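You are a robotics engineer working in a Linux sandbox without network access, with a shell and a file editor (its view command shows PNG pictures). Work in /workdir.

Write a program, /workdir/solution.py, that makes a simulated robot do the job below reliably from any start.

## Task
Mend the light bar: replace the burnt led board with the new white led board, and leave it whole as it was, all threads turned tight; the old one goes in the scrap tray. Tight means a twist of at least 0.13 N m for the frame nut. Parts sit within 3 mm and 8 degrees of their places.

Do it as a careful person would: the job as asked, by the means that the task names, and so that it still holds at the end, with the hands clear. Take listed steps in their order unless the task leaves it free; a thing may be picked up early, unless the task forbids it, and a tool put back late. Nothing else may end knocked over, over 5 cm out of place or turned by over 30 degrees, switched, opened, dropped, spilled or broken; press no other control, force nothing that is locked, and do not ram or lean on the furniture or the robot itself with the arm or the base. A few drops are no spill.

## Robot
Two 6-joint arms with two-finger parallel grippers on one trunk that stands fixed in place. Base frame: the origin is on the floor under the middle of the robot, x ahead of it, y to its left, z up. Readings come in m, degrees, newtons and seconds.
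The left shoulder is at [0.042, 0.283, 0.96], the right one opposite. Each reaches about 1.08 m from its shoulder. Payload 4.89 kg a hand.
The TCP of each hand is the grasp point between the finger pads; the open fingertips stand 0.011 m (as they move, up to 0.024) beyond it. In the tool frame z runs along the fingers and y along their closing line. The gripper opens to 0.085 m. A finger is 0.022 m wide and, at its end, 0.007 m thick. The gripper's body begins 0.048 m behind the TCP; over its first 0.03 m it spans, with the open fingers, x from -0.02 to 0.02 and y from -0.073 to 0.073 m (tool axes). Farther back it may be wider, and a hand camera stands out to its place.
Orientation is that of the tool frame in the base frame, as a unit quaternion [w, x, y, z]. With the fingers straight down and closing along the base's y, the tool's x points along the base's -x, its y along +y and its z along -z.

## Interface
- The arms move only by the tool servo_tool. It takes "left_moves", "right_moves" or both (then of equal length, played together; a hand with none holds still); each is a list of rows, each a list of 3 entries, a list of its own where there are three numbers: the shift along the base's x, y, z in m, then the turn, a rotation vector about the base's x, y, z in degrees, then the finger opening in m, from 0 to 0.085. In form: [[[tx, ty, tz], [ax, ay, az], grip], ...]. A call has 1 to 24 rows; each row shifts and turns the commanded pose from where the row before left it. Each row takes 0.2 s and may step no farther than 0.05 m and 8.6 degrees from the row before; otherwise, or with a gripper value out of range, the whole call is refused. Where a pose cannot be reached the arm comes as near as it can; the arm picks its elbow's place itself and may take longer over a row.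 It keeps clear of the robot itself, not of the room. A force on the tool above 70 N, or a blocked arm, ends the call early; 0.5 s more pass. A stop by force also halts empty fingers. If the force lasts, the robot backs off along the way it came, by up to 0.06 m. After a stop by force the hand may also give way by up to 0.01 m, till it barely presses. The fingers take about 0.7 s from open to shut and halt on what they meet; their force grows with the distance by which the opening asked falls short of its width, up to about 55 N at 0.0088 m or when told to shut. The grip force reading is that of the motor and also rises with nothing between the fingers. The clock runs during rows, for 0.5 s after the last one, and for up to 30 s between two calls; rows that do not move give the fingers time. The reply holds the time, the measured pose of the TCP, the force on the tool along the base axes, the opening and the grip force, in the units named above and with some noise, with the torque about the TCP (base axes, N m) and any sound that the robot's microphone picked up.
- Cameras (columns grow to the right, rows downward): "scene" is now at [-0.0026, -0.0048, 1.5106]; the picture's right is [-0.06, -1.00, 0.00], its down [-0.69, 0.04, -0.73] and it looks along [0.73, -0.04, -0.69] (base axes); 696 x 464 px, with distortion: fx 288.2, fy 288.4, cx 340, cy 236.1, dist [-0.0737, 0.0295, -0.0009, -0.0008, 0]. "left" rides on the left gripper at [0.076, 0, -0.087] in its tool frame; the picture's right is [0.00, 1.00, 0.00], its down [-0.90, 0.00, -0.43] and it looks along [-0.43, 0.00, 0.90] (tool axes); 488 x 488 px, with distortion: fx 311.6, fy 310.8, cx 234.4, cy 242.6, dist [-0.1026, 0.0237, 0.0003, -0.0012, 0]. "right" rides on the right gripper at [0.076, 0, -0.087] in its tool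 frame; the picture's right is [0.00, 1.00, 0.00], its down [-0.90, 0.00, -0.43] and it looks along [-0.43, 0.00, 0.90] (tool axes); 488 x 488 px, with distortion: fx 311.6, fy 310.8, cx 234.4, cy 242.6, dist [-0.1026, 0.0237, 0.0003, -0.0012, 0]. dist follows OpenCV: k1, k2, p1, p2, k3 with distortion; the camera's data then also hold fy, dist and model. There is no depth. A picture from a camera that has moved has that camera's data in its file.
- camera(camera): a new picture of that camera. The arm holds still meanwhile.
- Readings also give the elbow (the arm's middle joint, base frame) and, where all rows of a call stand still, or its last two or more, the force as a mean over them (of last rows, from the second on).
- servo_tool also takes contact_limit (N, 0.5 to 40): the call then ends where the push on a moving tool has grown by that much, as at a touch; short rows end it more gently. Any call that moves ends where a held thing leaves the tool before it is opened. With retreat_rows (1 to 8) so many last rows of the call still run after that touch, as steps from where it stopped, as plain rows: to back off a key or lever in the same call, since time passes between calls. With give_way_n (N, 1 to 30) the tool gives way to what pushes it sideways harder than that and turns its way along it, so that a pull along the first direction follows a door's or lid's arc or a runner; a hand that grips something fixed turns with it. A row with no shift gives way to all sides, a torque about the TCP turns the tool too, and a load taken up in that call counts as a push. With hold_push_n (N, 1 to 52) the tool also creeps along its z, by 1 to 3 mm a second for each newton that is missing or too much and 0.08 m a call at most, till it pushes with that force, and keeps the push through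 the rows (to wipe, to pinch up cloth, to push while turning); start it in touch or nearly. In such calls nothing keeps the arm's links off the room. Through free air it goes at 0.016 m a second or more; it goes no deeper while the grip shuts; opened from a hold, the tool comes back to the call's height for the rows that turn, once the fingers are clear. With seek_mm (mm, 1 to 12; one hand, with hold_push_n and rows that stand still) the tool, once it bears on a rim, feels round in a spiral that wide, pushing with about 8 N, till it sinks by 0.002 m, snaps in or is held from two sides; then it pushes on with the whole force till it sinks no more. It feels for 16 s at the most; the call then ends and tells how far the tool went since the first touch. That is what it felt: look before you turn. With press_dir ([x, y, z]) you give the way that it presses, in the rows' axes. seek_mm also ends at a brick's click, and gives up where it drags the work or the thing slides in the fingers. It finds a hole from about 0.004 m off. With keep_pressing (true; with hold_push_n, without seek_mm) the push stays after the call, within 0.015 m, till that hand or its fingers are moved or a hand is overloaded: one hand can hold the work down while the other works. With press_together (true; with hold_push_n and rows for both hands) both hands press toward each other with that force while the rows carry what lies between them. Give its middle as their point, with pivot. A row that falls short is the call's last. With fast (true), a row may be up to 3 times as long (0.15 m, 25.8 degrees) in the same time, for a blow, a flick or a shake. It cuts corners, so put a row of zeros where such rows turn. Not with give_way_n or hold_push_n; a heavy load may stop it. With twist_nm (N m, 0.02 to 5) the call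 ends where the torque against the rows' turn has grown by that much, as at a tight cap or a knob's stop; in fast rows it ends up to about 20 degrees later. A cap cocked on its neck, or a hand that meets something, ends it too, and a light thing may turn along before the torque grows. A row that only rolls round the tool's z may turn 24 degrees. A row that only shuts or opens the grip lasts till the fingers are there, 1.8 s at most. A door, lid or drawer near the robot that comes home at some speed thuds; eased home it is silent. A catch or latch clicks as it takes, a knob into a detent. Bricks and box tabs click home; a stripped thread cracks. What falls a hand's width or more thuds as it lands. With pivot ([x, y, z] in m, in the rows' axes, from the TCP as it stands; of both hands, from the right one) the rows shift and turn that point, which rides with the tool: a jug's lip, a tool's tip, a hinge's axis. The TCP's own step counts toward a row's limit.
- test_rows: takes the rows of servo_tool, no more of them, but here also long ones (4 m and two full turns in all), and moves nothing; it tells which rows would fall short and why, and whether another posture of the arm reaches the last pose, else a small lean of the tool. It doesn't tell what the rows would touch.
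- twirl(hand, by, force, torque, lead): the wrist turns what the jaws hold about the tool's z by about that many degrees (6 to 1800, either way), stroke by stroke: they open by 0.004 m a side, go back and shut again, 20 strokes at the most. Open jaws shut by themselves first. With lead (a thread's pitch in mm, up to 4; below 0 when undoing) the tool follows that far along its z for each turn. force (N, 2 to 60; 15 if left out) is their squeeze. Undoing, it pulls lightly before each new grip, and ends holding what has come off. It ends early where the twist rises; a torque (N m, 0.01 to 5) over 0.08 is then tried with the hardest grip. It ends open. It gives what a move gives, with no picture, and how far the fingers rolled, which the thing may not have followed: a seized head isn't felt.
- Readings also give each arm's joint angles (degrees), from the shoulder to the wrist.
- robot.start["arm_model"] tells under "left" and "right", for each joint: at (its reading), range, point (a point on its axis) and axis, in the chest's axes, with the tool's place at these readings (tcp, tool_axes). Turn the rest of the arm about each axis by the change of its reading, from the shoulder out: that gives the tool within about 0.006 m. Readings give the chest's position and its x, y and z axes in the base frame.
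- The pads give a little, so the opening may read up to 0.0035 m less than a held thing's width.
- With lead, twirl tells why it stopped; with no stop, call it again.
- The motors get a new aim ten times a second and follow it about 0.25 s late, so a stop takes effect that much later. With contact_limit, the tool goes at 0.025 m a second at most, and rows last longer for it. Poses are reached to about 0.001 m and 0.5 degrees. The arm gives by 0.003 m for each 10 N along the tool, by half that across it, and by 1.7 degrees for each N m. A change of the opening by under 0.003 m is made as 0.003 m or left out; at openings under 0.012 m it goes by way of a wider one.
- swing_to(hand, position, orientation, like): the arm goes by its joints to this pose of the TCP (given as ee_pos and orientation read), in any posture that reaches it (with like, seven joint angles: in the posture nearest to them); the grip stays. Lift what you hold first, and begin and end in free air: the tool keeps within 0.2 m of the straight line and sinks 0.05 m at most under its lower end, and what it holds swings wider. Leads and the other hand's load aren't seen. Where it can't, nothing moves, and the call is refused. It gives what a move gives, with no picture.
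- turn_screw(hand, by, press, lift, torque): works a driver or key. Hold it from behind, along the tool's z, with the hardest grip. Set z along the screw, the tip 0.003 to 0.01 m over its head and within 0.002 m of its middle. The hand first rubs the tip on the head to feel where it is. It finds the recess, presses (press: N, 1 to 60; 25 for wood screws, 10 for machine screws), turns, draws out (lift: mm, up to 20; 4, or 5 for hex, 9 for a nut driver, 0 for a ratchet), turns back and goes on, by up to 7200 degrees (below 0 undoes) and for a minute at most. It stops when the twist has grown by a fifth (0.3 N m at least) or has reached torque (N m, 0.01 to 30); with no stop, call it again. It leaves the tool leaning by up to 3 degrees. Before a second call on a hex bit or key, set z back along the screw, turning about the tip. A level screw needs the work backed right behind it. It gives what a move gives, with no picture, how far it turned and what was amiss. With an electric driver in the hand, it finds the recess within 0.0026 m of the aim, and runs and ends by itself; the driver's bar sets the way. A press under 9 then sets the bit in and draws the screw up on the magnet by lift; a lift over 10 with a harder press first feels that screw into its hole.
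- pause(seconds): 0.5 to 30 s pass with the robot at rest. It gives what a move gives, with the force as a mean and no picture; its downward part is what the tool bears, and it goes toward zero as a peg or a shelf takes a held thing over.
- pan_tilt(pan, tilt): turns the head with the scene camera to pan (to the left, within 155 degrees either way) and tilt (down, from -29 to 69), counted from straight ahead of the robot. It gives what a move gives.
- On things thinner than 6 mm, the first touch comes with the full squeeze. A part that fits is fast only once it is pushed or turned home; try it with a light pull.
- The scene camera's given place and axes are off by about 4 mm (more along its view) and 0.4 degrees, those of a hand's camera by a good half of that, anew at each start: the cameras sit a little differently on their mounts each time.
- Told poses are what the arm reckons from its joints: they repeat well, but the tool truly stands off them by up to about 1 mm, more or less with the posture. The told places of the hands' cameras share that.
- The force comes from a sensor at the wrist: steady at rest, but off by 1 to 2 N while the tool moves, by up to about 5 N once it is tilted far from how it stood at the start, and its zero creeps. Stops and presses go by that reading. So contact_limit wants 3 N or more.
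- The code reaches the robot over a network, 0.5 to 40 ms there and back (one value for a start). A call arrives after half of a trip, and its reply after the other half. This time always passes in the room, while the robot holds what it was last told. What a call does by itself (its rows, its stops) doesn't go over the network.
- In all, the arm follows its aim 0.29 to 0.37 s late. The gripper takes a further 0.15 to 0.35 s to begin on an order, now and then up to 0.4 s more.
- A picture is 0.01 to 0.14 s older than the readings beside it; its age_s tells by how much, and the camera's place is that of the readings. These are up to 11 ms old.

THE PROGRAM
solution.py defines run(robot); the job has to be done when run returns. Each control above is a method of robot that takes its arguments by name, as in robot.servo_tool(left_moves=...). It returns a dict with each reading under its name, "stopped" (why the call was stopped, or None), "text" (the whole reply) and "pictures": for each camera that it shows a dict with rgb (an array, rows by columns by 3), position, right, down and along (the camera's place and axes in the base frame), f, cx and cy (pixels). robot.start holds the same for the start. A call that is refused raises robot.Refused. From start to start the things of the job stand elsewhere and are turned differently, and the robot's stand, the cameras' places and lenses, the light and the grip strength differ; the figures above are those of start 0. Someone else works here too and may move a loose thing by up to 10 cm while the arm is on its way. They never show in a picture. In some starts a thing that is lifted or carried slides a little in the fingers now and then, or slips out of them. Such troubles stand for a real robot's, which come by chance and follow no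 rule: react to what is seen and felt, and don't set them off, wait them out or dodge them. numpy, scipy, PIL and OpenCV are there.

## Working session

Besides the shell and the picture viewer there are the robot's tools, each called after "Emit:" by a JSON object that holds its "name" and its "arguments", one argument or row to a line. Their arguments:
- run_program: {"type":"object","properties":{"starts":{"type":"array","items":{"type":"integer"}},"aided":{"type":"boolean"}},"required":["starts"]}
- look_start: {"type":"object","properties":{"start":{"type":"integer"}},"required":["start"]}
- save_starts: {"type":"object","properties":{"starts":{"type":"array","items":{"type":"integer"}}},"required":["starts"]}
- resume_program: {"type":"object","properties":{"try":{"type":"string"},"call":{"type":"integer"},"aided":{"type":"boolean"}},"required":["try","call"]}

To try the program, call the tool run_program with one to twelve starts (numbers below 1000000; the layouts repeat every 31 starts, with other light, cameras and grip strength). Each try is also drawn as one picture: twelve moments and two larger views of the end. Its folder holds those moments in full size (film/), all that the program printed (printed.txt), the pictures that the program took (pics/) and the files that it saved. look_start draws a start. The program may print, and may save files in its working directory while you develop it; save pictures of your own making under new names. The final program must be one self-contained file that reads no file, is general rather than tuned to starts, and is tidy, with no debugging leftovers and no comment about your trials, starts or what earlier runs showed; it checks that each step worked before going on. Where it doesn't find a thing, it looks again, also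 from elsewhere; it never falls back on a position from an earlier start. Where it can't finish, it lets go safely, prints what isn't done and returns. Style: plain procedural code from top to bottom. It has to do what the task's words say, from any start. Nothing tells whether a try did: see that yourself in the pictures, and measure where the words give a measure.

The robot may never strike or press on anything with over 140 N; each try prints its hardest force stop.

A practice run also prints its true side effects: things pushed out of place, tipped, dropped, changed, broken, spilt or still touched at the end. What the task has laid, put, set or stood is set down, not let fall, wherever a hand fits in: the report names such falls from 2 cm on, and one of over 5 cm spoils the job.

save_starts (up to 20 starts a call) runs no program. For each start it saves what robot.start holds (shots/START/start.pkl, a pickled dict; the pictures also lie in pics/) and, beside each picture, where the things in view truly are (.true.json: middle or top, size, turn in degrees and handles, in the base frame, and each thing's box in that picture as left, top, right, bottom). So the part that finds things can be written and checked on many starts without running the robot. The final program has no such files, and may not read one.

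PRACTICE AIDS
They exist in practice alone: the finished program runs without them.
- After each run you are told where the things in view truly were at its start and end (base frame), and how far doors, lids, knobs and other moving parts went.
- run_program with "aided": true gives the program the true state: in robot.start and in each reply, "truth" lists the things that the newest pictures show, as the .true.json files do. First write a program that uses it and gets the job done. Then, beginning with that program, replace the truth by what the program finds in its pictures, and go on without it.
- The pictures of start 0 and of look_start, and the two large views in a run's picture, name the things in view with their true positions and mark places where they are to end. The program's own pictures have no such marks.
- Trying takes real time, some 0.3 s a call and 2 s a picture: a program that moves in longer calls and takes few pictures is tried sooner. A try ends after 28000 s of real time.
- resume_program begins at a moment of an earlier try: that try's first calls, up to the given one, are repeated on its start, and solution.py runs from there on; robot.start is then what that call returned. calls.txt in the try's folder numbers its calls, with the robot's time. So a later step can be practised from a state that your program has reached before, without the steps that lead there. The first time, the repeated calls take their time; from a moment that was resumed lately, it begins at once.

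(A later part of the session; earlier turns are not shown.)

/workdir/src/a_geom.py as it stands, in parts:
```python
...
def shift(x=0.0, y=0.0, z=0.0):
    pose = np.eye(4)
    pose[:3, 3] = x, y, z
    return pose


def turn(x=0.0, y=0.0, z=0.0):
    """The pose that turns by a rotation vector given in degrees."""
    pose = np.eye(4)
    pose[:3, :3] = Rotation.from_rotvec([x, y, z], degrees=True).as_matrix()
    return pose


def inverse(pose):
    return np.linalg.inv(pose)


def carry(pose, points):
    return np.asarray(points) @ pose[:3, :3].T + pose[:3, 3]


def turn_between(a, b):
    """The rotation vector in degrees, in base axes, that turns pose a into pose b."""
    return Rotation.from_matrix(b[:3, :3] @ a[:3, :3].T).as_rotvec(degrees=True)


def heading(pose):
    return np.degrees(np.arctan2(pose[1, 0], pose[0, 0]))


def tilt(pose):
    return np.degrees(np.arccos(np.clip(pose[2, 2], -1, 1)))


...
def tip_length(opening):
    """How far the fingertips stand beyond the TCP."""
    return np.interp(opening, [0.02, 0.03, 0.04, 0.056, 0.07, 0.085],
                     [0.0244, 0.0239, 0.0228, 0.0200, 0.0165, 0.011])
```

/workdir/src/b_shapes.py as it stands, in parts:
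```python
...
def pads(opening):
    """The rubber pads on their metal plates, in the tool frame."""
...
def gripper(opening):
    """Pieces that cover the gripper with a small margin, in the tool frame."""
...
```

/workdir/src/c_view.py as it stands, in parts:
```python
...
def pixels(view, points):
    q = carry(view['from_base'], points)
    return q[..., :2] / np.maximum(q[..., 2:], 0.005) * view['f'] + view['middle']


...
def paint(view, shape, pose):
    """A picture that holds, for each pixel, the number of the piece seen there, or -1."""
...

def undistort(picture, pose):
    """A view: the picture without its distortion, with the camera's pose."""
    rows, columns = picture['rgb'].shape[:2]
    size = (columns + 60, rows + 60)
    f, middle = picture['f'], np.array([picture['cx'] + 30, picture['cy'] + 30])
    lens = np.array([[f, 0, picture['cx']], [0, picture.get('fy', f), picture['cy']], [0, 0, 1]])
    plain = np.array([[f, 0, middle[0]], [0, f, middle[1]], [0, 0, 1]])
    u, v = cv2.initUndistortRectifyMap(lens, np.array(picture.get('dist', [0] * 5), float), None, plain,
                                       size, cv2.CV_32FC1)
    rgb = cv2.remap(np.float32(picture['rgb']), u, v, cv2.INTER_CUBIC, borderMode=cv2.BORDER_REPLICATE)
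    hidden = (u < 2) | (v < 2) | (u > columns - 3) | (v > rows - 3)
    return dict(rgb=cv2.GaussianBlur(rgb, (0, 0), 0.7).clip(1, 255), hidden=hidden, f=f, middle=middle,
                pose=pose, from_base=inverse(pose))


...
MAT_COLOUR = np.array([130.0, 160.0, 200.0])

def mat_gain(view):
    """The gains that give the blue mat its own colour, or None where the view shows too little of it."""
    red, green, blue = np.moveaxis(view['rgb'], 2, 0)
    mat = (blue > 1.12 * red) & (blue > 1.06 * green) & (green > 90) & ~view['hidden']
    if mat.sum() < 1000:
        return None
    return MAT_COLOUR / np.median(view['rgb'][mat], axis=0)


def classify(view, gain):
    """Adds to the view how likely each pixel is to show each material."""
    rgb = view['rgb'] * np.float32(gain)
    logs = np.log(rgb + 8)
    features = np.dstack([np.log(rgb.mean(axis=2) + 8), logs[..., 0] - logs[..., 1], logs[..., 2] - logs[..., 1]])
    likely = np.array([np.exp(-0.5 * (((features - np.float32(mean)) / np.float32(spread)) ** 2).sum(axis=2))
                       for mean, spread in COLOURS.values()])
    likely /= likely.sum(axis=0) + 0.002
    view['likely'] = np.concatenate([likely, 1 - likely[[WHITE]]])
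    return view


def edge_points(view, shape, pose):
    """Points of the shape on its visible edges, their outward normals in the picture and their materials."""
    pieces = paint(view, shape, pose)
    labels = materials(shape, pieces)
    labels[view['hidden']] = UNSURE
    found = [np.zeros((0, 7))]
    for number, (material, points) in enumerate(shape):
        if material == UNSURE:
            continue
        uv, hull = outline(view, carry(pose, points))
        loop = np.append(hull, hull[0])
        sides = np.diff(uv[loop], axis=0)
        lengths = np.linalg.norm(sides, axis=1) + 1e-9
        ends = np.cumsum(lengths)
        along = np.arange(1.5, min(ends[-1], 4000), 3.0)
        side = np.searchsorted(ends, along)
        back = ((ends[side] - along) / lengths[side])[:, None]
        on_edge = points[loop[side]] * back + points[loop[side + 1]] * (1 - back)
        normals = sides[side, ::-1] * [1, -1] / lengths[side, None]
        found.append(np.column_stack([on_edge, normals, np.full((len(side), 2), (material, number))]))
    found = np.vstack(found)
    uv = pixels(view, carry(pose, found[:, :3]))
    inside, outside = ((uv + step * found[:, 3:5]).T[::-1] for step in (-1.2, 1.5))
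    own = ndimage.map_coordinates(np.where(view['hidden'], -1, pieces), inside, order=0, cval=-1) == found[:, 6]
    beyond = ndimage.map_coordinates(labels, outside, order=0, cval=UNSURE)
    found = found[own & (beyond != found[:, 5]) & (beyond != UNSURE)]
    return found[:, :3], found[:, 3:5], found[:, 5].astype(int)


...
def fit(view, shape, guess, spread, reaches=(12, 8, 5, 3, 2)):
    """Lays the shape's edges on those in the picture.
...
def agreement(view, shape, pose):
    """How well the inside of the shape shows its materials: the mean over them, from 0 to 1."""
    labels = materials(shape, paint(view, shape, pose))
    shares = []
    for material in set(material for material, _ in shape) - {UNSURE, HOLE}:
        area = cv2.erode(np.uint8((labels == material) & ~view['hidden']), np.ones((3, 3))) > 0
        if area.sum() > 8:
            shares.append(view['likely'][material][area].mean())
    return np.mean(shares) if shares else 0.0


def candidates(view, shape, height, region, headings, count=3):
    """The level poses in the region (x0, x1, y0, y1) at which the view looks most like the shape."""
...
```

```bash
cd /workdir && python3 - <<'E'
s=open('src/c_view.py').read()
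a=s.index('def mat_gain'); b=s.index('def classify')
s=s[:a]+'''def mat_gain(view):
    """The gains that give the mat, the bluest large thing in the view, its own colour."""
    bright = view['rgb'][(view['rgb'][..., 1] > 80) & ~view['hidden']]
    if len(bright) < 500:
        return np.ones(3)
    blueness = bright[:, 2] / bright[:, 0]
    top = np.percentile(blueness, 88)
    gain = MAT_COLOUR / np.median(bright[np.abs(blueness / top - 1) < 0.12], axis=0)
    return gain if 0.7 < gain[2] / gain[0] < 1.4 else np.ones(3)


'''+s[b:]
s=s.replace("        if material == UNSURE:\n            continue","        if material in (UNSURE, ORANGE):\n            continue")
s=s.replace("- {UNSURE, HOLE}","- {UNSURE, HOLE, ORANGE}")
s=s.replace('''def undistort(''','''def hiding(view, shape, pose):
    """A copy of the view in which what lies behind the shape counts as hidden."""
    return dict(view, hidden=view['hidden'] | (paint(view, shape, pose) >= 0))


def shown_share(view, shape, pose):
    """How much of the shape lies in the clear part of the view."""
    points = carry(pose, np.vstack([points for _, points in shape]))
    low, high = points.min(axis=0), points.max(axis=0)
    lattice = np.random.default_rng(0).uniform(low, high, (200, 3))
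    return 1 - ndimage.map_coordinates(view['hidden'], pixels(view, lattice).T[::-1], order=0, cval=1).mean()


def undistort(''')
open('src/c_view.py','w').write(s)
E
cat > src/d_arm.py <<'E'
# ---------------------------------------------------------------- arms

HANDS = ('left', 'right')
DOWN = turn(y=180)
STATE = {}
ARMS = {}


def reading(hand, name):
    return np.array(STATE['reply'][f'{hand}_{name}'])


def tool(hand):
    pose = shift(*reading(hand, 'ee_pos'))
    pose[:3, :3] = Rotation.from_quat(np.roll(reading(hand, 'orientation'), -1)).as_matrix()
    return pose


def camera_pose(picture):
    pose = shift(*picture['position'])
    pose[:3, :3] = Rotation.from_matrix(np.column_stack([picture[a] for a in ('right', 'down', 'along')])).as_matrix()
    return pose


def begin(robot):
    STATE.update(robot=robot, reply=robot.start, places={}, view=None)
    for hand, side in zip(HANDS, (1, -1)):
        base = np.add(robot.start['chest position'], robot.start['arm_model'][hand]['point'][0])
        ARMS[hand] = dict(aim=tool(hand), opening=0.085, side=side, base=base, gain=None, mount=None,
                          held=None, parked=False, rest=shift(0.5, 0.45 * side, 1.05) @ DOWN)


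def elbow(hand, pose):
    """How far the elbow is bent, in degrees, with the tool at this pose; below 0 if that is out of reach."""
    wrist = pose[:3, 3] - 0.242 * pose[:3, 2] - ARMS[hand]['base']
    swing = np.arctan2(wrist[1], wrist[0]) + ARMS[hand]['side'] * np.arcsin(0.1336 / np.hypot(*wrist[:2]))
    outward, across = np.array([np.cos(swing), np.sin(swing), 0]), np.array([-np.sin(swing), np.cos(swing), 0])
    link = np.cross(across, pose[:3, 2])
    joint = wrist + 0.1 * link / np.linalg.norm(link)
    bend = ((joint @ outward) ** 2 + joint[2] ** 2 - 0.425 ** 2 - 0.392 ** 2) / (2 * 0.425 * 0.392)
    if pose[:3, 1] @ across < -0.9:
        return -90.0
    return np.degrees(np.arccos(bend)) if bend < 1 else 100 * (1 - bend)


def easiest(options):
    """Of the options (hand, tool poses, result), best first, the first that its hand reaches with ease."""
    bends = [min(elbow(hand, pose) for pose in poses) for hand, poses, _ in options]
    hand, _, result = options[np.argmax(np.minimum(bends, 24))]
    if max(bends) < 4:
        raise RuntimeError('it is out of reach')
    return hand, result


def servo(hand, poses, openings=None, **options):
    """Takes the hand through the poses, a row each. Returns why it was stopped, or None."""
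    arm = ARMS[hand]
    openings = openings or [arm['opening']] * len(poses)
    for first in range(0, len(poses), 24):
        rows = []
        for pose, opening in zip(poses[first:first + 24], openings[first:first + 24]):
            step = np.round(pose[:3, 3] - arm['aim'][:3, 3], 4)
            spin = np.round(turn_between(arm['aim'], pose), 1)
            arm['aim'][:3] = np.column_stack([turn(*spin)[:3, :3] @ arm['aim'][:3, :3], arm['aim'][:3, 3] + step])
            arm['opening'] = float(opening)
            rows.append([step.tolist(), spin.tolist(), arm['opening']])
        STATE['reply'] = STATE['robot'].servo_tool(**{f'{hand}_moves': rows}, **options)
        stopped = STATE['reply']['stopped']
        dev_servo(hand, rows, options)  #D
        if stopped:
            arm['aim'] = tool(hand)
            return stopped
    return None


def line(start, end, step=0.04):
    """Poses from start to end, the last step short so that the arm arrives exactly."""
    spin, length = turn_between(start, end), gap(start, end)
    count = int(max(1, np.ceil(length / step), np.ceil(np.linalg.norm(spin) / 8)))
    parts = np.arange(1, count + 1) / count
    if length / count > 0.005:
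        parts = np.append(parts * (1 - 0.003 / length), 1)
    poses = [turn(*spin * part) @ start for part in parts]
    for pose, part in zip(poses, parts):
        pose[:3, 3] = start[:3, 3] + (end[:3, 3] - start[:3, 3]) * part
    return poses


def move(hand, *stations, step=0.04, **options):
    poses = [ARMS[hand]['aim']]
    for station in stations:
        poses += line(poses[-1], station, step)
    return servo(hand, poses[1:], **options)


def set_opening(hand, opening):
    servo(hand, [ARMS[hand]['aim'].copy()], [opening])
    return reading(hand, 'opening')


def raised(pose, height):
    return shift(z=height) @ pose


def at_least(pose, z):
    return raised(pose, max(z - pose[2, 3], 0))


def rise(hand, height):
    return move(hand, raised(ARMS[hand]['aim'], height), step=0.01)


def travel(hand, target, opening=None):
    """Takes the hand up, over and down to the target, with the other hand out of the way."""
    arm = ARMS[hand]
    for other in HANDS:
        if other != hand and target is not arm['rest']:
            park(other)
    arm['parked'] = False
    arm['opening'] = opening or arm['opening']
    clear = STATE.get('mat', WORK_HEIGHT) + 0.085
    stations = [at_least(arm['aim'], clear), at_least(target, clear), target]
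    for _ in range(3):
        stopped = move(hand, *stations)
        if not stopped:
            return
        stations[0] = raised(arm['aim'], 0.02)
    raise RuntimeError(f'the {hand} arm was stopped: {stopped}')


def park(hand):
    if not ARMS[hand]['parked']:
        travel(hand, ARMS[hand]['rest'])
        ARMS[hand]['parked'] = True


def look(hand):
    """A view from the hand's camera."""
    arm = ARMS[hand]
    STATE['reply'] = STATE['robot'].pause(seconds=0.5)
    shot = STATE['robot'].camera(camera=hand)
    dev_shot(hand, shot)  #D
    picture = shot['pictures'][hand]
    view = undistort(picture, camera_pose(picture) if arm['mount'] is None else tool(hand) @ arm['mount'])
    view['frame'] = view['hidden']
    view = hiding(view, gripper(reading(hand, 'opening')), tool(hand))
    STATE['view'] = classify(view, mat_gain(view) if arm['gain'] is None else arm['gain'])
    return view


def look_over(x, y, height=0.22):
    """A view down on this place, from the hand that holds something or else gets there most easily."""
    hands = [hand for hand in HANDS if ARMS[hand]['held']] or sorted(HANDS, key=lambda hand: -y * ARMS[hand]['side'])
    poses = [shift(x - 0.04, y, STATE.get('mat', WORK_HEIGHT)) @ turn(y=-lean) @ shift(z=height) @ DOWN
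             for lean in (0, 8, 16, 24, 32)]
    hand, pose = easiest([(hand, [pose], pose) for pose in poses for hand in hands])
    travel(hand, pose, None if ARMS[hand]['held'] else 0.085)
    return look(hand)


def calibrate(hand):
    """Finds where the camera truly sits on the hand, from the open fingers seen against the mat."""
    arm, bar = ARMS[hand], STATE['bar']
    for along, out in ((0.24, 0.115), (0.17, 0.14), (0.3, 0.14), (0.0, 0.16)):
        place = carry(bar, [along * arm['side'], out, 0.11])
        travel(hand, shift(*place) @ turn(y=8) @ DOWN, 0.085)
        view = look(hand)
        seen, share = fit(dict(view, hidden=view['frame']), pads(reading(hand, 'opening')), tool(hand),
                          (4, 4, 4, 0.01, 0.01, 0.01), (20, 14, 8, 5, 3, 2))
        dev('calibrate', hand, share, dev_diff(seen, tool(hand)), mat_gain(view))  #D
        if share > 0.75:
            arm.update(mount=inverse(seen) @ view['pose'], gain=mat_gain(view))
            return
    raise RuntimeError(f'the {hand} camera does not show its fingers clearly')


E
cat > src/e_task.py <<'E'
# ---------------------------------------------------------------- finding things

WORK_HEIGHT = 0.76
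CARRY_HEIGHT = 0.047

# width: between the pads; open, shut: the openings asked; tips: the fingertips' height over the part's
# underside; across: the turn of the hand against the part; under, whole: the bar without and with it.
PARTS = {
    'nut': dict(shape=NUT, width=0.0203, open=0.032, shut=0.014, tips=0.0125, across=0),
    'frame': dict(shape=FRAME, width=0.056, open=0.072, shut=0.051, tips=0.002, across=180,
                  seat=FRAME_SEAT, under=BAR_WITH_DIFFUSER, whole=BAR_WITH_FRAME),
    'diffuser': dict(shape=DIFFUSER, width=0.038, open=0.056, shut=0.033, tips=0.006, across=180,
                     seat=DIFFUSER_SEAT, under=BAR_WITH_NEW, whole=BAR_WITH_DIFFUSER),
    'burnt board': dict(shape=OLD_BOARD, width=0.018, open=0.03, shut=0.0125, tips=0.0045, across=-90,
                        seat=BOARD_SEAT, under=EMPTY_BAR, whole=BAR_WITH_OLD),
    'white board': dict(shape=NEW_BOARD, width=0.018, open=0.03, shut=0.0125, tips=0.0045, across=-90,
                        seat=BOARD_SEAT, under=EMPTY_BAR, whole=BAR_WITH_NEW),
    'tray': dict(shape=TRAY),
}
PARTS['left nut'] = PARTS['right nut'] = PARTS.pop('nut')
NUTS = ('left nut', 'right nut')

APRON = [(MAT, box((-130, 130), (-50, 120), [0]))]
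LEAFLET = [(UNSURE, np.vstack([box((-215, 215), [-62], [0]), box((-215, 215), [-215], [260])]))]
LEVEL = (3, 3, 1, 0.1, 0.1, 2)
LYING = (6, 6, 6, 8, 5, 5)


def level(pose, angle=None):
    return shift(*pose[:3, 3]) @ turn(z=heading(pose) if angle is None else angle)


def bar_in(view, region):
    """The whole bar's pose in a hand's view, or None."""
    for guess in candidates(view, WHOLE_BAR[len(JIG):], WORK_HEIGHT, region, range(74, 107, 8)):
        pose, share = fit(view, WHOLE_BAR, guess, (8, 8, 15, 0.1, 0.1, 5), (16, 12, 8, 5, 3, 2))
        dev('bar', share, pose)  #D
        if share > 0.55:
            return level(pose)
    return None


def find_bar():
    """Spots the bar from the head, or failing that sweeps the table, and measures it from a hand."""
    picture = STATE['robot'].camera(camera='scene')['pictures']['scene']
    view = undistort(picture, camera_pose(picture))
    table = [(UNSURE, box((600, 1050), (-450, 600), [1000 * WORK_HEIGHT]))]
    classify(view, mat_gain(dict(view, hidden=paint(view, table, np.eye(4)) < 0)))
    spotted = candidates(view, APRON + WHOLE_BAR[len(JIG):], WORK_HEIGHT, (0.55, 1.1, -0.4, 0.5), (82, 90, 98))
    sweep = [(x, y) for x in (0.8, 0.65, 0.95) for y in (0.1, -0.15, 0.35)]
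    for x, y in [pose[:2, 3] for pose in spotted] + sweep:
        pose = bar_in(look_over(x - 0.04, y), (x - 0.2, x + 0.12, y - 0.25, y + 0.25))
        if pose is not None:
            STATE.update(bar=pose, mat=pose[2, 3])
            return
    raise RuntimeError('the light bar was not found')


def measure_bar(view, shape):
    """Follows the bar as it shifts in its holder. Tells whether it looks like the shape."""
    pose, share = fit(view, shape, STATE['bar'], (1.5, 1.5, 1, 0.1, 0.1, 0.7), (6, 4, 3, 2))
    dev('measure bar', share, agreement(view, shape, pose), dev_truth('bar', pose))  #D
    if share > 0.5:
        STATE['bar'] = level(pose)
    return share > 0.5


def sight(view, name, guess, spread=LYING):
    """The part's pose in the view, near the guess, or None."""
    shape = PARTS[name]['shape']
    if 'board' in name and guess[2, 3] < STATE['bar'][2, 3] + 0.018:
        view = hiding(view, RIM, STATE['bar'])
    pose, share = fit(view, shape, guess, spread, (16, 12, 8, 5, 3, 2))
    match, shown = agreement(view, shape, pose), shown_share(view, shape, pose)
    dev('sight', name, share, match, shown, dev_truth(name, pose))  #D
    return pose if share > 0.5 and match > 0.5 and shown > 0.3 else None


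def spot(view, name):
    """The part's pose anywhere in the view, or None."""
    x, y = STATE['bar'][:2, 3]
    headings = [0] if name in NUTS else range(0, 180, 8)
    found = candidates(hiding(view, LEAFLET, STATE['bar']), PARTS[name]['shape'], STATE['mat'],
                       (x - 0.24, x + 0.2, y - 0.55, y + 0.55), headings)
    for guess in found:
        if name in NUTS and any(gap(guess, STATE['places'][nut]) < 0.015 for nut in NUTS if nut != name):
            continue
        pose = sight(view, name, guess)
        if pose is not None:
            return pose
    return None


def search(name):
    """Looks for the part in the last view and then along the mat, nearest its last place first."""
    dev('search', name)  #D
    last = STATE['places'].get(name, STATE['bar'] @ shift(-0.25))
    pose = spot(STATE['view'], name)
    stations = [sorted((carry(STATE['bar'], [along, out, 0]) for along in alongs),
                       key=lambda place: np.linalg.norm(place - last[:3, 3]))
                for out, alongs in ((0.05, (-0.25, 0, 0.25)), (-0.01, (-0.38, -0.12, 0.12, 0.38)))]
    for place in stations[0] + stations[1]:
        if pose is None:
            pose = spot(look_over(*place[:2]), name)
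    if pose is None:
        raise RuntimeError(f'the {name} was not found')
    STATE['places'][name] = pose
    return pose


def free_place(name, near):
    """A bare place on the mat where the part can be laid down."""
    if name in NUTS:
        room = box((-28, 28), (-22, 22), (0, 8))
        offers = [(along, out) for along in np.arange(-0.13, 0.3, 0.043) for out in (0.068, 0.11)]
    else:
        room = box((-105, 105), (-42, 42), (0, 8))
        offers = [(along, out) for along in (0.24, 0.12, 0, -0.12) for out in (-0.005, 0.045, 0.095)]
    places = sorted((STATE['bar'] @ shift(along, out) for along, out in offers), key=lambda place: gap(place, near))
    view, scores = STATE['view'], []
    for place in places:
        if min(np.abs(carry(inverse(STATE['bar']) @ place, room)[:, :2]).min(axis=0) - (0.108, 0.036)) > 0:
            pass
        if shown_share(view, [(MAT, room)], place) < 0.85:
            view = look_over(*place[:2, 3])
        scores.append(agreement(view, [(MAT, room)], place))
        dev('free', name, place, scores[-1])  #D
        if scores[-1] > 0.95:
            break
    if max(scores) < 0.8:
        raise RuntimeError(f'there is no room to lay the {name} down')
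    return places[np.argmax(scores)]


# ---------------------------------------------------------------- handling parts

def grasp(name, lean):
    """The tool's pose in the part's frame, leaning about its closing line."""
    part = PARTS[name]
    height = part['tips'] + 0.004 + 0.008 * abs(np.sin(np.radians(lean)))
    return (shift(z=height) @ turn(z=part['across']) @ turn(y=-lean) @ DOWN
            @ shift(z=0.004 - tip_length(part['width'])))


def facing(hand, pose, more=0):
    """The upright pose at this place whose x points away from the hand's shoulder, turned by some more."""
    away = pose[:3, 3] - ARMS[hand]['base']
    return level(pose, np.degrees(np.arctan2(away[1], away[0])) + more)


def choose_grasp(name, pose, goal):
    """The hand and grasp that serve at the part's pose and at its goal, and that pose, turned to suit."""
    options = []
    for hand in sorted(HANDS, key=lambda hand: ARMS[hand]['parked']):
        if name in NUTS:
            ends = [facing(hand, place, more) for place in (pose, goal) for more in (-45, 45)]
            choices = [(lean, facing(hand, pose), ends) for lean in (0, 4, 7, 10, 13, 16)]
        else:
            choices = [(lean, pose @ turn(z=flip), [pose @ turn(z=flip), goal])
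                       for lean in range(-25, 26, 5) for flip in (0, 180)]
        for lean, turned, places in choices:
            grip = grasp(name, lean)
            poses = [raised(place @ grip, height) for place in places for height in (0, 0.045)]
            slant = max(180 - tilt(each) for each in poses)
            cost = slant + np.linalg.norm(turn_between(poses[0], poses[-1])) / 20 + 3 * ARMS[hand]['parked']
            options.append((cost, (hand, poses, (grip, turned))))
    hand, (grip, turned) = easiest([option for _, option in sorted(options, key=lambda option: option[0])])
    dev('grasp', name, hand, 180 - tilt(grip), elbow(hand, turned @ grip), elbow(hand, goal @ grip))  #D
    return hand, grip, turned


def holding(hand):
    name = ARMS[hand]['held']
    return name is not None and abs(reading(hand, 'opening') - PARTS[name]['width']) < 0.003


def lowest(name, pose):
    return min(carry(pose, points)[:, 2].min() for _, points in PARTS[name]['shape'])


def reach_for(name, goal):
    """Brings an open hand round the part. Returns the hand, or None if it has to be tried again."""
    part, places = PARTS[name], STATE['places']
    hand, grip, pose = choose_grasp(name, places[name] if name in places else search(name), goal)
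    travel(hand, raised(pose @ grip, 0.045), part['open'])
    seen = sight(look(hand), name, pose, (3, 3, 2, 0.1, 0.1, 0.1) if name in NUTS else LYING)
    if seen is None:
        search(name)
        return None
    places[name] = seen
    if gap(seen, pose) > 0.008 or np.linalg.norm(turn_between(seen, pose)) > 6:
        return None
    ARMS[hand]['grip'] = grip
    move(hand, raised(seen @ grip, 0.025))
    if move(hand, seen @ grip, step=0.004, contact_limit=5):
        rise(hand, 0.03)
        return None
    return hand


def lift(hand, name):
    """Shuts the fingers on the part and raises it to carrying height. Tells whether it is still held."""
    arm = ARMS[hand]
    arm['held'] = name
    set_opening(hand, PARTS[name]['shut'])
    if holding(hand):
        height = STATE['mat'] + CARRY_HEIGHT - lowest(name, arm['aim'] @ inverse(arm['grip']))
        stopped = move(hand, raised(arm['aim'], max(height, 0.01)), step=0.004, contact_limit=8)
        if holding(hand) and not stopped:
            return True
        if holding(hand):
            move(hand, STATE['places'][name] @ arm['grip'], step=0.004, contact_limit=5)
    release(hand)
    return False


def release(hand):
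    """Opens the fingers and draws the hand up."""
    arm = ARMS[hand]
    STATE['places'][arm['held']] = tool(hand) @ inverse(arm['grip'])
    set_opening(hand, PARTS[arm['held']]['open'])
    arm['held'] = None
    rise(hand, 0.045)


def bring(hand, pose):
    """Carries the held part to this pose. Tells whether it is still held."""
    move(hand, pose @ ARMS[hand]['grip'], step=0.02)
    return holding(hand)


def check_grip(hand):
    """Sees how the part sits in the fingers. Returns the view, or None if the part is not seen there."""
    arm = ARMS[hand]
    name, view = arm['held'], look(hand)
    spread = {0: (2, 0.3, 2, 0.3, 3, 0.1), 180: (4, 0.3, 3, 0.3, 5, 0.3), -90: (0.3, 3, 3, 8, 0.3, 0.3)}
    seen = sight(view, name, tool(hand) @ inverse(arm['grip']), spread[PARTS[name]['across']])
    if seen is None or not holding(hand):
        return None
    dev('   slid', dev_diff(seen, tool(hand) @ inverse(arm['grip'])))  #D
    arm['grip'] = inverse(seen) @ tool(hand)
    return hiding(view, PARTS[name]['shape'], seen)


def lower(hand, pose, slow=0.01):
    """Lowers the held part until it bears. Returns how far it then is above the pose."""
    target = pose @ ARMS[hand]['grip']
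    move(hand, raised(target, slow), step=0.01)
    for _ in range(2):
        move(hand, raised(target, -0.003), step=0.002, contact_limit=3.5)
        height = tool(hand)[2, 3] - target[2, 3]
        if height < 0.0015:
            break
    dev('lowered', height * 1000, dev_diff(tool(hand), target))  #D
    return height


def over(pose):
    return raised(pose, STATE['mat'] + CARRY_HEIGHT - pose[2, 3])


def lay_down(hand, place):
    """Sets the held part down at the place and sees where it lies. Tells whether that went well."""
    name = ARMS[hand]['held']
    place = facing(hand, place) if name in NUTS else place
    if bring(hand, over(place)):
        check_grip(hand)
        if holding(hand):
            lower(hand, place)
    release(hand)
    seen = sight(look(hand), name, place)
    STATE['places'][name] = place if seen is None else seen
    return seen is not None and gap(seen, place) < 0.01


# ---------------------------------------------------------------- the steps of the job

def lay_aside(name):
    """Takes the part off the bar and lays it on the mat."""
    if 'seat' in PARTS[name]:
        STATE['places'][name] = STATE['bar'] @ PARTS[name]['seat']
    place = free_place(name, STATE['bar'] @ shift(0.3, 0.1))
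    for _ in range(8):
        hand = reach_for(name, place)
        if hand and lift(hand, name) and lay_down(hand, place):
            return
    raise RuntimeError(f'the {name} could not be laid aside')


def tray_floor():
    tray = STATE['places']['tray']
    return raised(level(tray, heading(tray) % 180), 0.004)


def scrap_burnt_board():
    name = 'burnt board'
    STATE['places'][name] = STATE['bar'] @ BOARD_SEAT
    search('tray')
    for _ in range(8):
        hand = reach_for(name, tray_floor())
        if not (hand and lift(hand, name)):
            continue
        while bring(hand, over(tray_floor())):
            view = check_grip(hand) or STATE['view']
            seen = sight(view, 'tray', STATE['places']['tray'], LEVEL)
            if seen is not None:
                STATE['places']['tray'] = seen
                lower(hand, tray_floor(), 0.025)
                break
            search('tray')
        release(hand)
        seen = sight(look(hand), name, tray_floor())
        if seen is not None and gap(seen, tray_floor()) < 0.015:
            return
    raise RuntimeError('the burnt board could not be put in the tray')


def seated(name, pose):
    """Whether the part at this pose lies on its seat in the bar."""
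    off = inverse(STATE['bar'] @ PARTS[name]['seat']) @ pose
    ends = carry(off, [(-0.08, 0, 0), (0.08, 0, 0)])
    dev('   seated?', name, ends[:, 1:].ravel() * 1000, off[0, 3] * 1000, tilt(off))  #D
    return np.abs(ends[:, 1:]).max() < 0.0028 and abs(off[0, 3]) < 0.003 and tilt(off) < 4


def put_on(name):
    """Takes the part up and seats it on the pins or studs of the bar."""
    part = PARTS[name]
    beside = shift(y=0.075) if part['across'] == 180 else np.eye(4)
    for _ in range(8):
        hand = reach_for(name, STATE['bar'] @ part['seat'])
        if not (hand and lift(hand, name)):
            continue
        for _ in range(4):
            view = bring(hand, over(STATE['bar'] @ beside)) and check_grip(hand)
            if not view:
                break
            measure_bar(view, part['under'])
            seat = STATE['bar'] @ part['seat']
            if not (bring(hand, over(seat)) and check_grip(hand)):
                break
            lower(hand, seat, 0.02)
            if not check_grip(hand) or seated(name, tool(hand) @ inverse(ARMS[hand]['grip'])):
                break
            move(hand, over(seat) @ ARMS[hand]['grip'], step=0.005)
        release(hand)
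        view = look(hand)
        seen = sight(view, name, STATE['bar'] @ part['seat'], (2, 2, 2, 2, 2, 1))
        if seen is not None and seated(name, seen) and measure_bar(view, part['whole']):
            return
    raise RuntimeError(f'the {name} could not be seated')


def stroke(hand, nut, start, end, shut, **options):
    """Opens, swings round the nut's axis to the start angle, grips and turns to the end angle."""
    arm, opening = ARMS[hand], 0.029
    now = heading(inverse(facing(hand, nut)) @ arm['aim'] @ inverse(arm['grip']))

    def arc(a, b, step):
        angles = np.linspace(a, b, int(np.ceil(abs(b - a) / step)) + 1)[1:]
        return [facing(hand, nut, angle) @ arm['grip'] for angle in angles]

    back = [arm['aim'].copy()] + arc(now, start, 8.3)
    forth = [back[-1]] + arc(start, end, options.pop('step', 8.3))
    return servo(hand, back + forth, [opening] * len(back) + [shut] * len(forth), **options)


def unscrew(name):
    """Runs the nut off its stud and stands it on the mat."""
    seat = STATE['bar'] @ NUT_SEATS[NUTS.index(name)]
    place = free_place(name, seat)
    hand = next(filter(None, (reach_for(name, place) for _ in range(4))), None)
    if not hand:
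        raise RuntimeError(f'the {name} could not be gripped')
    nut = STATE['places'][name]
    for count in range(26):
        stroke(hand, raised(nut, min(0.0002 * count, 0.004)), -45, 45, 0.0125 if count < 2 else 0.015)
    if not (lift(hand, name) and lay_down(hand, place)):
        raise RuntimeError(f'the {name} was lost')


def twist(hand):
    STATE['reply'] = STATE['robot'].pause(seconds=0.5)
    return reading(hand, 'wrist_torque')[2]


def screw_on(name):
    """Starts the nut on its stud, runs it down and tightens it."""
    for _ in range(8):
        seat = STATE['bar'] @ NUT_SEATS[NUTS.index(name)]
        hand = reach_for(name, seat)
        if hand and lift(hand, name):
            break
    view = bring(hand, over(facing(hand, seat))) and check_grip(hand)
    measure_bar(view, BAR_WITH_FRAME)
    nut = raised(STATE['bar'] @ NUT_SEATS[NUTS.index(name)], 0.004)
    lower(hand, facing(hand, nut, 45), 0.006)
    for count in range(34):
        stopped = stroke(hand, raised(nut, -min(0.0002 * count, 0.004)), 45, -45, 0.015, twist_nm=0.08)
        if stopped:
            break
    dev('strokes', count)  #D
    nut = raised(nut, -0.004)
    for _ in range(3):
        stroke(hand, nut, 30, -30, 0.0125, step=2, twist_nm=0.22)
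        held = np.mean([twist(hand) for _ in range(3)])
        set_opening(hand, 0.029)
        free = np.mean([twist(hand) for _ in range(3)])
        dev('twist', held, free)  #D
        if abs(held - free) > 0.19:
            break
    ARMS[hand]['held'] = name
    release(hand)
    sight(look(hand), name, facing(hand, nut), (3, 3, 2, 0.1, 0.1, 0.1))


def run(robot):
    begin(robot)
    try:
        for hand in HANDS:
            park(hand)
        find_bar()
        for hand in reversed(HANDS):
            calibrate(hand)
        measure_bar(look_over(*STATE['bar'][:2, 3], 0.12), WHOLE_BAR)
        STATE['mat'] = STATE['bar'][2, 3]
        for name, seat in zip(NUTS, NUT_SEATS):
            STATE['places'][name] = STATE['bar'] @ seat
        for name in NUTS:
            unscrew(name)
        lay_aside('frame')
        lay_aside('diffuser')
        scrap_burnt_board()
        put_on('white board')
        put_on('diffuser')
        put_on('frame')
        for name in NUTS:
            screw_on(name)
        print('done')
    except RuntimeError as problem:
        print(f'Not done: {problem}.')
    for hand in HANDS:
        park(hand)
E
cat > src/z_dev.py <<'E'


import pickle
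DEV = dict(log=[], truth={}, n=0)
def _f(a):
    if isinstance(a, np.ndarray) and a.shape == (4, 4): return f"[{a[0,3]:.4f} {a[1,3]:.4f} {a[2,3]:.4f} h{heading(a):.1f} t{tilt(a):.1f}]"
    if isinstance(a, np.ndarray): return '[' + ' '.join(f'{x:.2f}' for x in a.ravel()) + ']'
    if isinstance(a, (float, np.floating)): return f'{a:.2f}'
    return str(a)
def dev(*a):
    DEV['log'].append(f"#{DEV['n']} {STATE['reply'].get('time_s')} " + ' '.join(_f(x) for x in a))
def dev_diff(T, T0):
    D = inverse(T0) @ T
    return np.r_[D[:3, 3] * 1000, Rotation.from_matrix(D[:3, :3]).as_rotvec(degrees=True)]
def dev_servo(hand, rows, options):
    r = STATE['reply']; e = (tool(hand)[:3, 3] - ARMS[hand]['aim'][:3, 3]) * 1000
    snd = [l for l in r['text'].split('\n') if 'sound' in l.lower() or 'heard' in l.lower() or 'microph' in l.lower()]
    dev('      .', hand[0], len(rows), options or '', tool(hand)[:3, 3] * 1000, 'e', e if not r['stopped'] else '', 'op', r[hand + '_opening'] * 1000, 'F', reading(hand, 'wrist_force'), 'Tz', r[hand + '_wrist_torque'][2], 'el', r[hand + '_joint angles'][3], ('STOP ' + r['stopped'][:110]) if r['stopped'] else '', snd or '')
def dev_shot(hand, shot):
    DEV['truth'] = shot.get('truth') or []
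    DEV.setdefault('shots', {})[DEV['n']] = dict(hand=hand, tool=tool(hand), opening=float(reading(hand, 'opening')), mount=ARMS[hand]['mount'], gain=ARMS[hand]['gain'], truth=DEV['truth'], bar=STATE.get('bar'), held=ARMS[hand]['held'], grip=ARMS[hand].get('grip'), places=dict(STATE['places']))
def dev_truth(name, pose):
    key = {'bar': 'housing', 'left nut': 'nut', 'right nut': 'nut', 'tray': 'scrap tray', 'burnt board': 'burnt', 'white board': 'white led', 'frame': 'clamp frame'}.get(name, name)
    best = None
    for t in DEV['truth'] or []:
        if key in t['name'] and 'centre' in t:
            h = {'nut': .021, 'housing': .038, 'scrap tray': .026, 'clamp frame': .01, 'diffuser': .022}.get(key, .013)
            e = (carry(pose, [0, 0, h / 2]) - t['centre']) * 1000
            if best is None or np.linalg.norm(e) < best[0]: best = (np.linalg.norm(e), f"err {_f(e)} dyaw {(heading(pose)-t['yaw']+90)%180-90:.1f} tilt {t['tilt']}")
    return _f(pose) + ' ' + (best[1] if best else '')
class Counter:
    def __init__(s, r): s.r = r; s.start = r.start; s.Refused = r.Refused
    def __getattr__(s, k):
        f = getattr(s.r, k)
        def g(**kw):
            DEV['n'] += 1
            return f(**kw)
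        return g
_run = run
def run(robot):
    import traceback
    try: _run(Counter(robot))
    except Exception: print(traceback.format_exc()[-600:])
    open('log.txt', 'w').write('\n'.join(DEV['log']) + '\n')
    pickle.dump(DEV.get('shots'), open('shots.pkl', 'wb'))
E
cat > build.sh <<'E'
#!/bin/bash
# build.sh [final]: concatenates src/ into solution.py
cd /workdir
if [ "$1" = final ]; then cat src/[a-y]_*.py | grep -v '#D$' > solution.py; else cat src/[a-z]_*.py > solution.py; fi
python3 -m py_compile solution.py && wc -l solution.py
E
chmod +x build.sh; ./build.sh
```

```text
1031 solution.py
```

Emit:
{"name": "run_program", "arguments": {
  "starts": [1],
  "aided": true
}}

```text
start 1: the program ran to its end; ended at 732 s after 327 calls; force stops 0; side effects: none; picture: runs/017_start1/film.png
truly, at the start (base frame, m): white led board middle [0.659, -0.134, 0.772], turned -71.0 degrees; opal diffuser middle [0.77, 0.04, 0.791], turned -90.0 degrees; clamp frame middle [0.77, 0.04, 0.788], turned -90.0 degrees; frame nut middle [0.77, 0.126, 0.803], turned -90.0 degrees; frame nut middle [0.77, -0.046, 0.803], turned -90.0 degrees; lightbar scrap top [0.772, -0.215, 0.764], turned -90.0 degrees; light bar board middle [0.725, 0.04, 0.759], turned -90.0 degrees; scrap tray middle [0.772, -0.215, 0.773], turned -90.0 degrees; light bar housing middle [0.77, 0.04, 0.779], turned -90.0 degrees
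truly, at the end (base frame, m): opal diffuser middle [0.769, 0.04, 0.791], turned -90.0 degrees; clamp frame middle [0.768, 0.04, 0.788], turned -90.0 degrees; frame nut middle [0.702, 0.125, 0.77], turned 30.0 degrees; frame nut middle [0.703, -0.048, 0.77], turned 37.0 degrees; burnt led board middle [0.772, -0.215, 0.771], turned -90.0 degrees; lightbar scrap top [0.772, -0.215, 0.764], turned -90.0 degrees
truly, parts that move: touch panel turns from 21 (shut) to 50 (open) degrees: 20.7 at the start, 20.7 to 20.7 on the way, 20.7 at the end
Not done: the frame could not be seated.
```

```bash
cd /workdir && grep -v '       \. ' runs/017_start1/log.txt | cut -c1-170 | head -110
```

```text
#6 10.4 bar 0.80 [0.7691 0.0397 0.7572 h90.1 t0.0]
#10 18.6 calibrate right 0.96 [-2.10 1.53 1.78 0.00 -0.00 -0.00] [1.14 1.10 1.11]
#14 25.7 calibrate left 0.98 [-0.11 0.88 0.82 0.00 0.00 -0.00] [0.93 0.93 0.96]
#17 29.6 measure bar 0.83 0.97 [0.7700 0.0393 0.7586 h90.1 t0.0] err [-0.02 -0.69 -1.45] dyaw 0.1 tilt 0
#17 29.6 free left nut [0.7018 0.1242 0.7586 h90.1 t0.0] 0.99
#17 29.6 grasp left nut left 0.00 70.86 85.81
#20 33.7 sight left nut 0.93 0.99 1.00 [0.7699 0.1255 0.7916 h-22.6 t0.0] err [-0.09 -0.54 -0.89] dyaw 67.4 tilt 0
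#53 216.5 sight left nut 0.97 0.99 0.93 [0.7015 0.1246 0.8059 h-24.6 t1.7] err [-0.15 -0.51 -0.59] dyaw -54.6 tilt 0
#53 216.5    slid [-0.19 -0.05 0.59 0.01 1.52 0.00]
#55 220.3 lowered 0.66 [0.17 0.26 -0.67 0.12 -0.03 -0.16]
#59 224.4 sight left nut 0.95 0.99 1.00 [0.7018 0.1238 0.7591 h-25.5 t0.9] err [-0.14 -1.00 -0.43] dyaw -55.5 tilt 0
#59 224.4 free right nut [0.7021 -0.0478 0.7586 h90.1 t0.0] 1.00
#59 224.4 grasp right nut left 0.00 47.73 65.49
#62 227.8 sight right nut 0.90 0.99 1.00 [0.7701 -0.0465 0.7917 h-33.3 t0.0] err [0.13 -0.47 -0.84] dyaw 56.7 tilt 0
#95 410.7 sight right nut 1.00 0.99 0.91 [0.7023 -0.0481 0.8060 h-36.1 t1.4] err [-0.44 -0.25 -0.53] dyaw -73.1 tilt 0
#95 410.7    slid [0.31 -0.05 0.66 0.01 1.33 0.00]
#97 414.6 lowered 0.64 [-0.53 0.33 -0.63 -0.25 0.20 0.02]
#101 418.8 sight right nut 0.95 0.99 1.00 [0.7023 -0.0478 0.7592 h-36.2 t0.7] err [-0.69 0.34 -0.34] dyaw -73.2 tilt 0
#104 423.1 free frame [0.6746 0.2792 0.7586 h90.1 t0.0] 1.00
#104 423.1 grasp frame left 0.00 62.26 101.08
#107 428.3 sight frame 0.80 0.84 1.00 [0.7697 0.0389 0.7855 h90.0 t2.0] err [-0.27 -0.26 2.54] dyaw 0.0 tilt 0
#114 440.1 sight frame 0.84 0.85 0.98 [0.6743 0.2787 0.8032 h90.1 t1.3] err [0.31 -0.14 0.24] dyaw 0.1 tilt 2
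#114 440.1    slid [-0.03 0.03 -2.36 -0.04 1.50 0.47]
#116 444.0 lowered 1.49 [0.27 -0.48 -1.48 0.11 -0.04 0.42]
#120 448.4 sight frame 0.83 0.84 1.00 [0.6739 0.2797 0.7597 h89.5 t0.4] err [-0.09 -0.31 -0.25] dyaw -0.5 tilt 0
#120 448.4 free diffuser [0.6746 0.2792 0.7586 h90.1 t0.0] 0.63
#123 453.5 free diffuser [0.7246 0.2792 0.7586 h90.1 t0.0] 0.88
#123 453.5 free diffuser [0.7746 0.2793 0.7586 h90.1 t0.0] 0.98
#123 453.5 grasp diffuser left 0.00 62.12 81.41
#126 458.9 sight diffuser 0.96 0.98 1.00 [0.7692 0.0395 0.7793 h90.1 t0.2] err [-0.81 0.44 -0.73] dyaw 0.1 tilt 0
#133 470.7 sight diffuser 0.98 0.98 0.87 [0.7747 0.2790 0.8056 h90.2 t0.3] err [-0.36 -0.02 -0.38] dyaw 0.2 tilt 0
#133 470.7    slid [0.06 0.24 0.34 0.02 -0.28 -0.01]
#135 474.6 lowered 0.86 [-0.30 -0.26 -0.86 -0.23 0.20 -0.07]
#139 478.9 sight diffuser 1.00 0.99 1.00 [0.7742 0.2792 0.7593 h90.1 t0.2] err [-0.79 0.14 -0.66] dyaw 0.1 tilt 0
#139 478.9 search tray
#143 487.8 sight tray 0.86 0.95 1.00 [0.7723 -0.2165 0.7581 h89.5 t4.3] err [1.26 -1.24 -1.89] dyaw -0.5 tilt 0
#143 487.8 grasp burnt board right 0.00 50.65 78.58
#146 494.0 sight burnt board 0.93 0.85 0.95 [0.7696 0.0389 0.7655 h90.3 t0.3] err [-0.41 -0.03 -1.04] dyaw 0.3 tilt 0
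#153 506.7 sight burnt board 1.00 0.92 0.73 [0.7724 -0.2164 0.8045 h89.5 t0.9] err [0.46 -0.37 -1.04] dyaw -0.5 tilt 0
#153 506.7    slid [-0.13 -0.19 -1.04 1.02 0.08 -0.07]
#153 506.7 sight tray 0.62 0.85 0.44 [0.7722 -0.2152 0.7588 h89.6 t4.3] err [1.12 0.07 -1.19] dyaw -0.4 tilt 0
#155 511.9 lowered 0.53 [-0.15 0.42 -0.52 0.31 0.22 0.16]
#159 516.2 sight burnt board 0.90 0.92 0.97 [0.7726 -0.2151 0.7628 h89.6 t3.8] err [1.04 -0.09 -1.68] dyaw -0.4 tilt 0
#159 516.2 search white board
#159 516.2 sight white board 0.90 0.95 0.46 [0.6591 -0.1342 0.7637 h109.3 t4.1] err [0.10 0.28 -1.77] dyaw 0.3 tilt 4
#159 516.2 grasp white board right 0.00 92.77 50.65
#162 521.8 sight white board 0.98 0.93 0.84 [0.6590 -0.1345 0.7642 h109.5 t4.6] err [0.04 0.00 -1.29] dyaw 0.5 tilt 4
#169 533.8 sight white board 0.87 0.94 0.72 [0.7703 0.0395 0.8054 h90.3 t0.3] err [0.23 -0.51 -1.06] dyaw 0.3 tilt 1
#169 533.8    slid [-0.17 -0.35 -0.16 -0.09 0.22 -0.07]
#169 533.8 measure bar 0.89 0.94 [0.7701 0.0388 0.7587 h90.4 t0.0] err [0.12 -0.18 -1.27] dyaw 0.4 tilt 0
#172 535.9 sight white board 0.87 0.94 0.72 [0.7702 0.0395 0.8054 h90.7 t0.4] err [0.21 -0.49 -1.14] dyaw -0.3 tilt 1
#172 535.9    slid [0.01 0.01 0.02 -0.05 0.06 -0.02]
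#174 540.8 lowered 0.62 [0.06 0.27 -0.62 0.06 -0.26 -0.32]
#176 541.8 sight white board 0.84 0.84 0.70 [0.7701 0.0389 0.7658 h90.7 t0.1] err [0.05 -0.08 -0.67] dyaw -0.3 tilt 1
#176 541.8    slid [-0.04 0.03 0.07 0.23 0.09 0.03]
#176 541.8    seated? white board [-0.44 0.99 0.56 1.20] 0.11 0.08
#180 546.2 sight white board 0.87 0.84 0.95 [0.7696 0.0382 0.7653 h90.7 t0.4] err [-0.37 -0.74 -1.21] dyaw -0.3 tilt 0
#180 546.2    seated? white board [0.10 1.07 0.91 0.06] -0.59 0.38
#180 546.2 measure bar 0.85 0.82 [0.7699 0.0382 0.7588 h90.6 t0.0] err [-0.09 -0.75 -1.18] dyaw 0.6 tilt 0
#180 546.2 grasp diffuser left 0.00 81.22 61.99
#184 555.8 sight diffuser 0.99 0.99 1.00 [0.7741 0.2793 0.7595 h90.2 t0.4] err [-0.86 0.24 -0.47] dyaw 0.2 tilt 0
#191 568.1 sight diffuser 0.96 0.95 0.89 [0.6949 0.0375 0.8047 h90.7 t0.5] err [0.02 -0.41 -0.28] dyaw -0.3 tilt 0
#191 568.1    slid [0.11 0.10 -0.66 -0.08 -0.07 -0.11]
#191 568.1 measure bar 0.92 0.92 [0.7695 0.0391 0.7591 h90.2 t0.1] err [-0.47 0.08 -0.89] dyaw 0.2 tilt 0
#194 571.0 sight diffuser 0.97 0.97 0.88 [0.7701 0.0394 0.8053 h90.3 t0.2] err [0.14 0.40 -0.69] dyaw 0.3 tilt 1
#194 571.0    slid [0.01 -0.02 0.09 -0.04 -0.02 0.00]
#196 575.5 lowered 0.49 [-0.23 0.83 -0.49 0.04 0.09 -0.06]
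#198 576.5 sight diffuser 0.91 0.95 0.88 [0.7704 0.0391 0.7797 h90.2 t0.4] err [-0.56 0.05 -0.30] dyaw 0.2 tilt 0
#198 576.5    slid [0.02 -0.00 -0.01 0.00 -0.10 -0.00]
#198 576.5    seated? diffuser [-1.00 0.09 -0.84 1.07] 0.01 0.35
#202 580.9 sight diffuser 0.95 0.98 1.00 [0.7700 0.0392 0.7794 h90.2 t0.4] err [0.05 0.16 -0.62] dyaw 0.2 tilt 0
#202 580.9    seated? diffuser [-0.56 -0.06 -0.40 0.60] 0.10 0.38
#202 580.9 measure bar 0.96 0.95 [0.7699 0.0393 0.7592 h90.2 t0.0] err [-0.07 0.35 -0.81] dyaw 0.2 tilt 0
#202 580.9 grasp frame left 0.00 101.27 62.25
#205 585.5 sight frame 0.77 0.90 1.00 [0.6741 0.2799 0.7597 h89.6 t0.4] err [0.05 -0.12 -0.33] dyaw -0.4 tilt 0
#212 598.0 sight frame 0.75 0.84 0.96 [0.6947 0.0389 0.8056 h90.3 t0.1] err [-0.33 -0.06 -0.40] dyaw 0.3 tilt 0
#212 598.0    slid [-0.63 0.05 0.40 -0.04 -0.06 -0.13]
#212 598.0 measure bar 0.72 0.91 [0.7709 0.0397 0.7582 h90.1 t0.0] err [0.91 0.70 -1.79] dyaw 0.1 tilt 0
#215 600.9 sight frame 0.70 0.94 0.96 [0.7700 0.0394 0.8053 h90.3 t0.5] err [0.01 -0.57 0.31] dyaw 0.3 tilt 0
#215 600.9    slid [-0.01 0.03 0.01 0.10 -0.03 0.01]
#218 606.2 lowered 1.80 [0.42 -0.57 -1.80 0.22 0.10 -0.18]
#220 607.2 sight frame 0.57 0.87 0.96 [0.7701 0.0400 0.7833 h90.2 t0.2] err [0.11 0.02 0.31] dyaw 0.2 tilt 0
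#220 607.2    slid [0.01 -0.04 0.00 -0.04 0.05 -0.03]
#220 607.2    seated? frame [0.69 2.27 0.89 1.94] 0.30 0.19
#224 611.5 sight frame 0.70 0.84 1.00 [0.7695 0.0403 0.7835 h90.2 t1.8] err [-0.36 0.29 0.53] dyaw 0.2 tilt 0
#224 611.5    seated? frame [1.31 1.53 1.55 3.10] 0.63 1.85
#224 611.5 grasp frame left 0.00 62.49 62.09
#227 614.0 sight frame 0.68 0.84 1.00 [0.7695 0.0401 0.7836 h90.2 t3.1] err [-0.27 0.09 0.62] dyaw 0.2 tilt 0
#234 624.2 sight frame 0.75 0.87 0.98 [0.6963 0.0393 0.8048 h90.2 t0.5] err [0.29 -0.66 -0.19] dyaw 0.2 tilt 3
#234 624.2    slid [0.30 -0.18 -0.58 -0.16 0.19 0.16]
#234 624.2 measure bar 0.68 0.91 [0.7714 0.0395 0.7575 h90.2 t0.0] err [1.38 0.53 -2.48] dyaw 0.2 tilt 0
#237 627.1 sight frame 0.69 0.92 0.98 [0.7716 0.0392 0.8054 h90.2 t0.5] err [-0.44 -0.73 0.40] dyaw 0.2 tilt 3
#237 627.1    slid [0.04 0.02 -0.01 -0.07 -0.07 -0.00]
#240 630.7 lowered 15.18 [-0.42 -0.57 -15.18 -0.31 -0.36 0.04]
#242 631.7 sight frame 0.54 0.92 0.98 [0.7711 0.0392 0.7954 h90.0 t0.9] err [0.04 0.31 -0.58] dyaw 0.0 tilt 3
#242 631.7    slid [0.30 -0.08 -0.48 -0.02 0.45 -0.15]
#242 631.7    seated? frame [0.58 16.02 0.04 13.78] -0.29 0.87
#246 635.9 sight frame 0.80 0.89 0.97 [0.6974 0.0392 0.8060 h90.2 t0.6] err [0.39 -0.86 -0.03] dyaw 0.2 tilt 2
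#246 635.9    slid [-0.33 0.03 0.54 -0.18 -0.43 0.15]
#246 635.9 measure bar 0.70 0.93 [0.7726 0.0397 0.7572 h89.9 t0.0] err [1.61 -0.35 -2.82] dyaw -0.1 tilt 0
#249 638.8 sight frame 0.62 0.94 0.96 [0.7730 0.0401 0.8056 h89.5 t0.2] err [-0.00 0.12 -0.36] dyaw -0.5 tilt 2
#249 638.8    slid [0.03 0.04 -0.03 -0.07 -0.04 -0.02]
#252 642.4 lowered 17.66 [0.25 -0.40 -17.66 0.23 0.14 -0.07]
#254 643.4 sight frame 0.53 0.93 0.97 [0.7725 0.0398 0.7986 h89.9 t0.4] err [-0.52 -0.16 0.57] dyaw -0.1 tilt 2
#254 643.4    slid [0.01 -0.01 0.53 -0.07 0.41 -0.05]
#254 643.4    seated? frame [0.12 18.87 0.20 17.91] 0.16 0.42
#258 647.5 sight frame 0.79 0.89 0.97 [0.6983 0.0398 0.8049 h90.0 t0.6] err [0.28 -0.28 -0.14] dyaw -0.0 tilt 2
#258 647.5    slid [-0.03 -0.02 -0.51 -0.18 -0.43 0.06]
#258 647.5 measure bar 0.69 0.93 [0.7728 0.0396 0.7575 h89.8 t0.0] err [1.80 -0.39 -2.49] dyaw -0.2 tilt 0
#261 650.4 sight frame 0.63 0.92 0.96 [0.7737 0.0399 0.8051 h89.5 t0.5] err [-0.32 -0.10 0.06] dyaw -0.5 tilt 2
```

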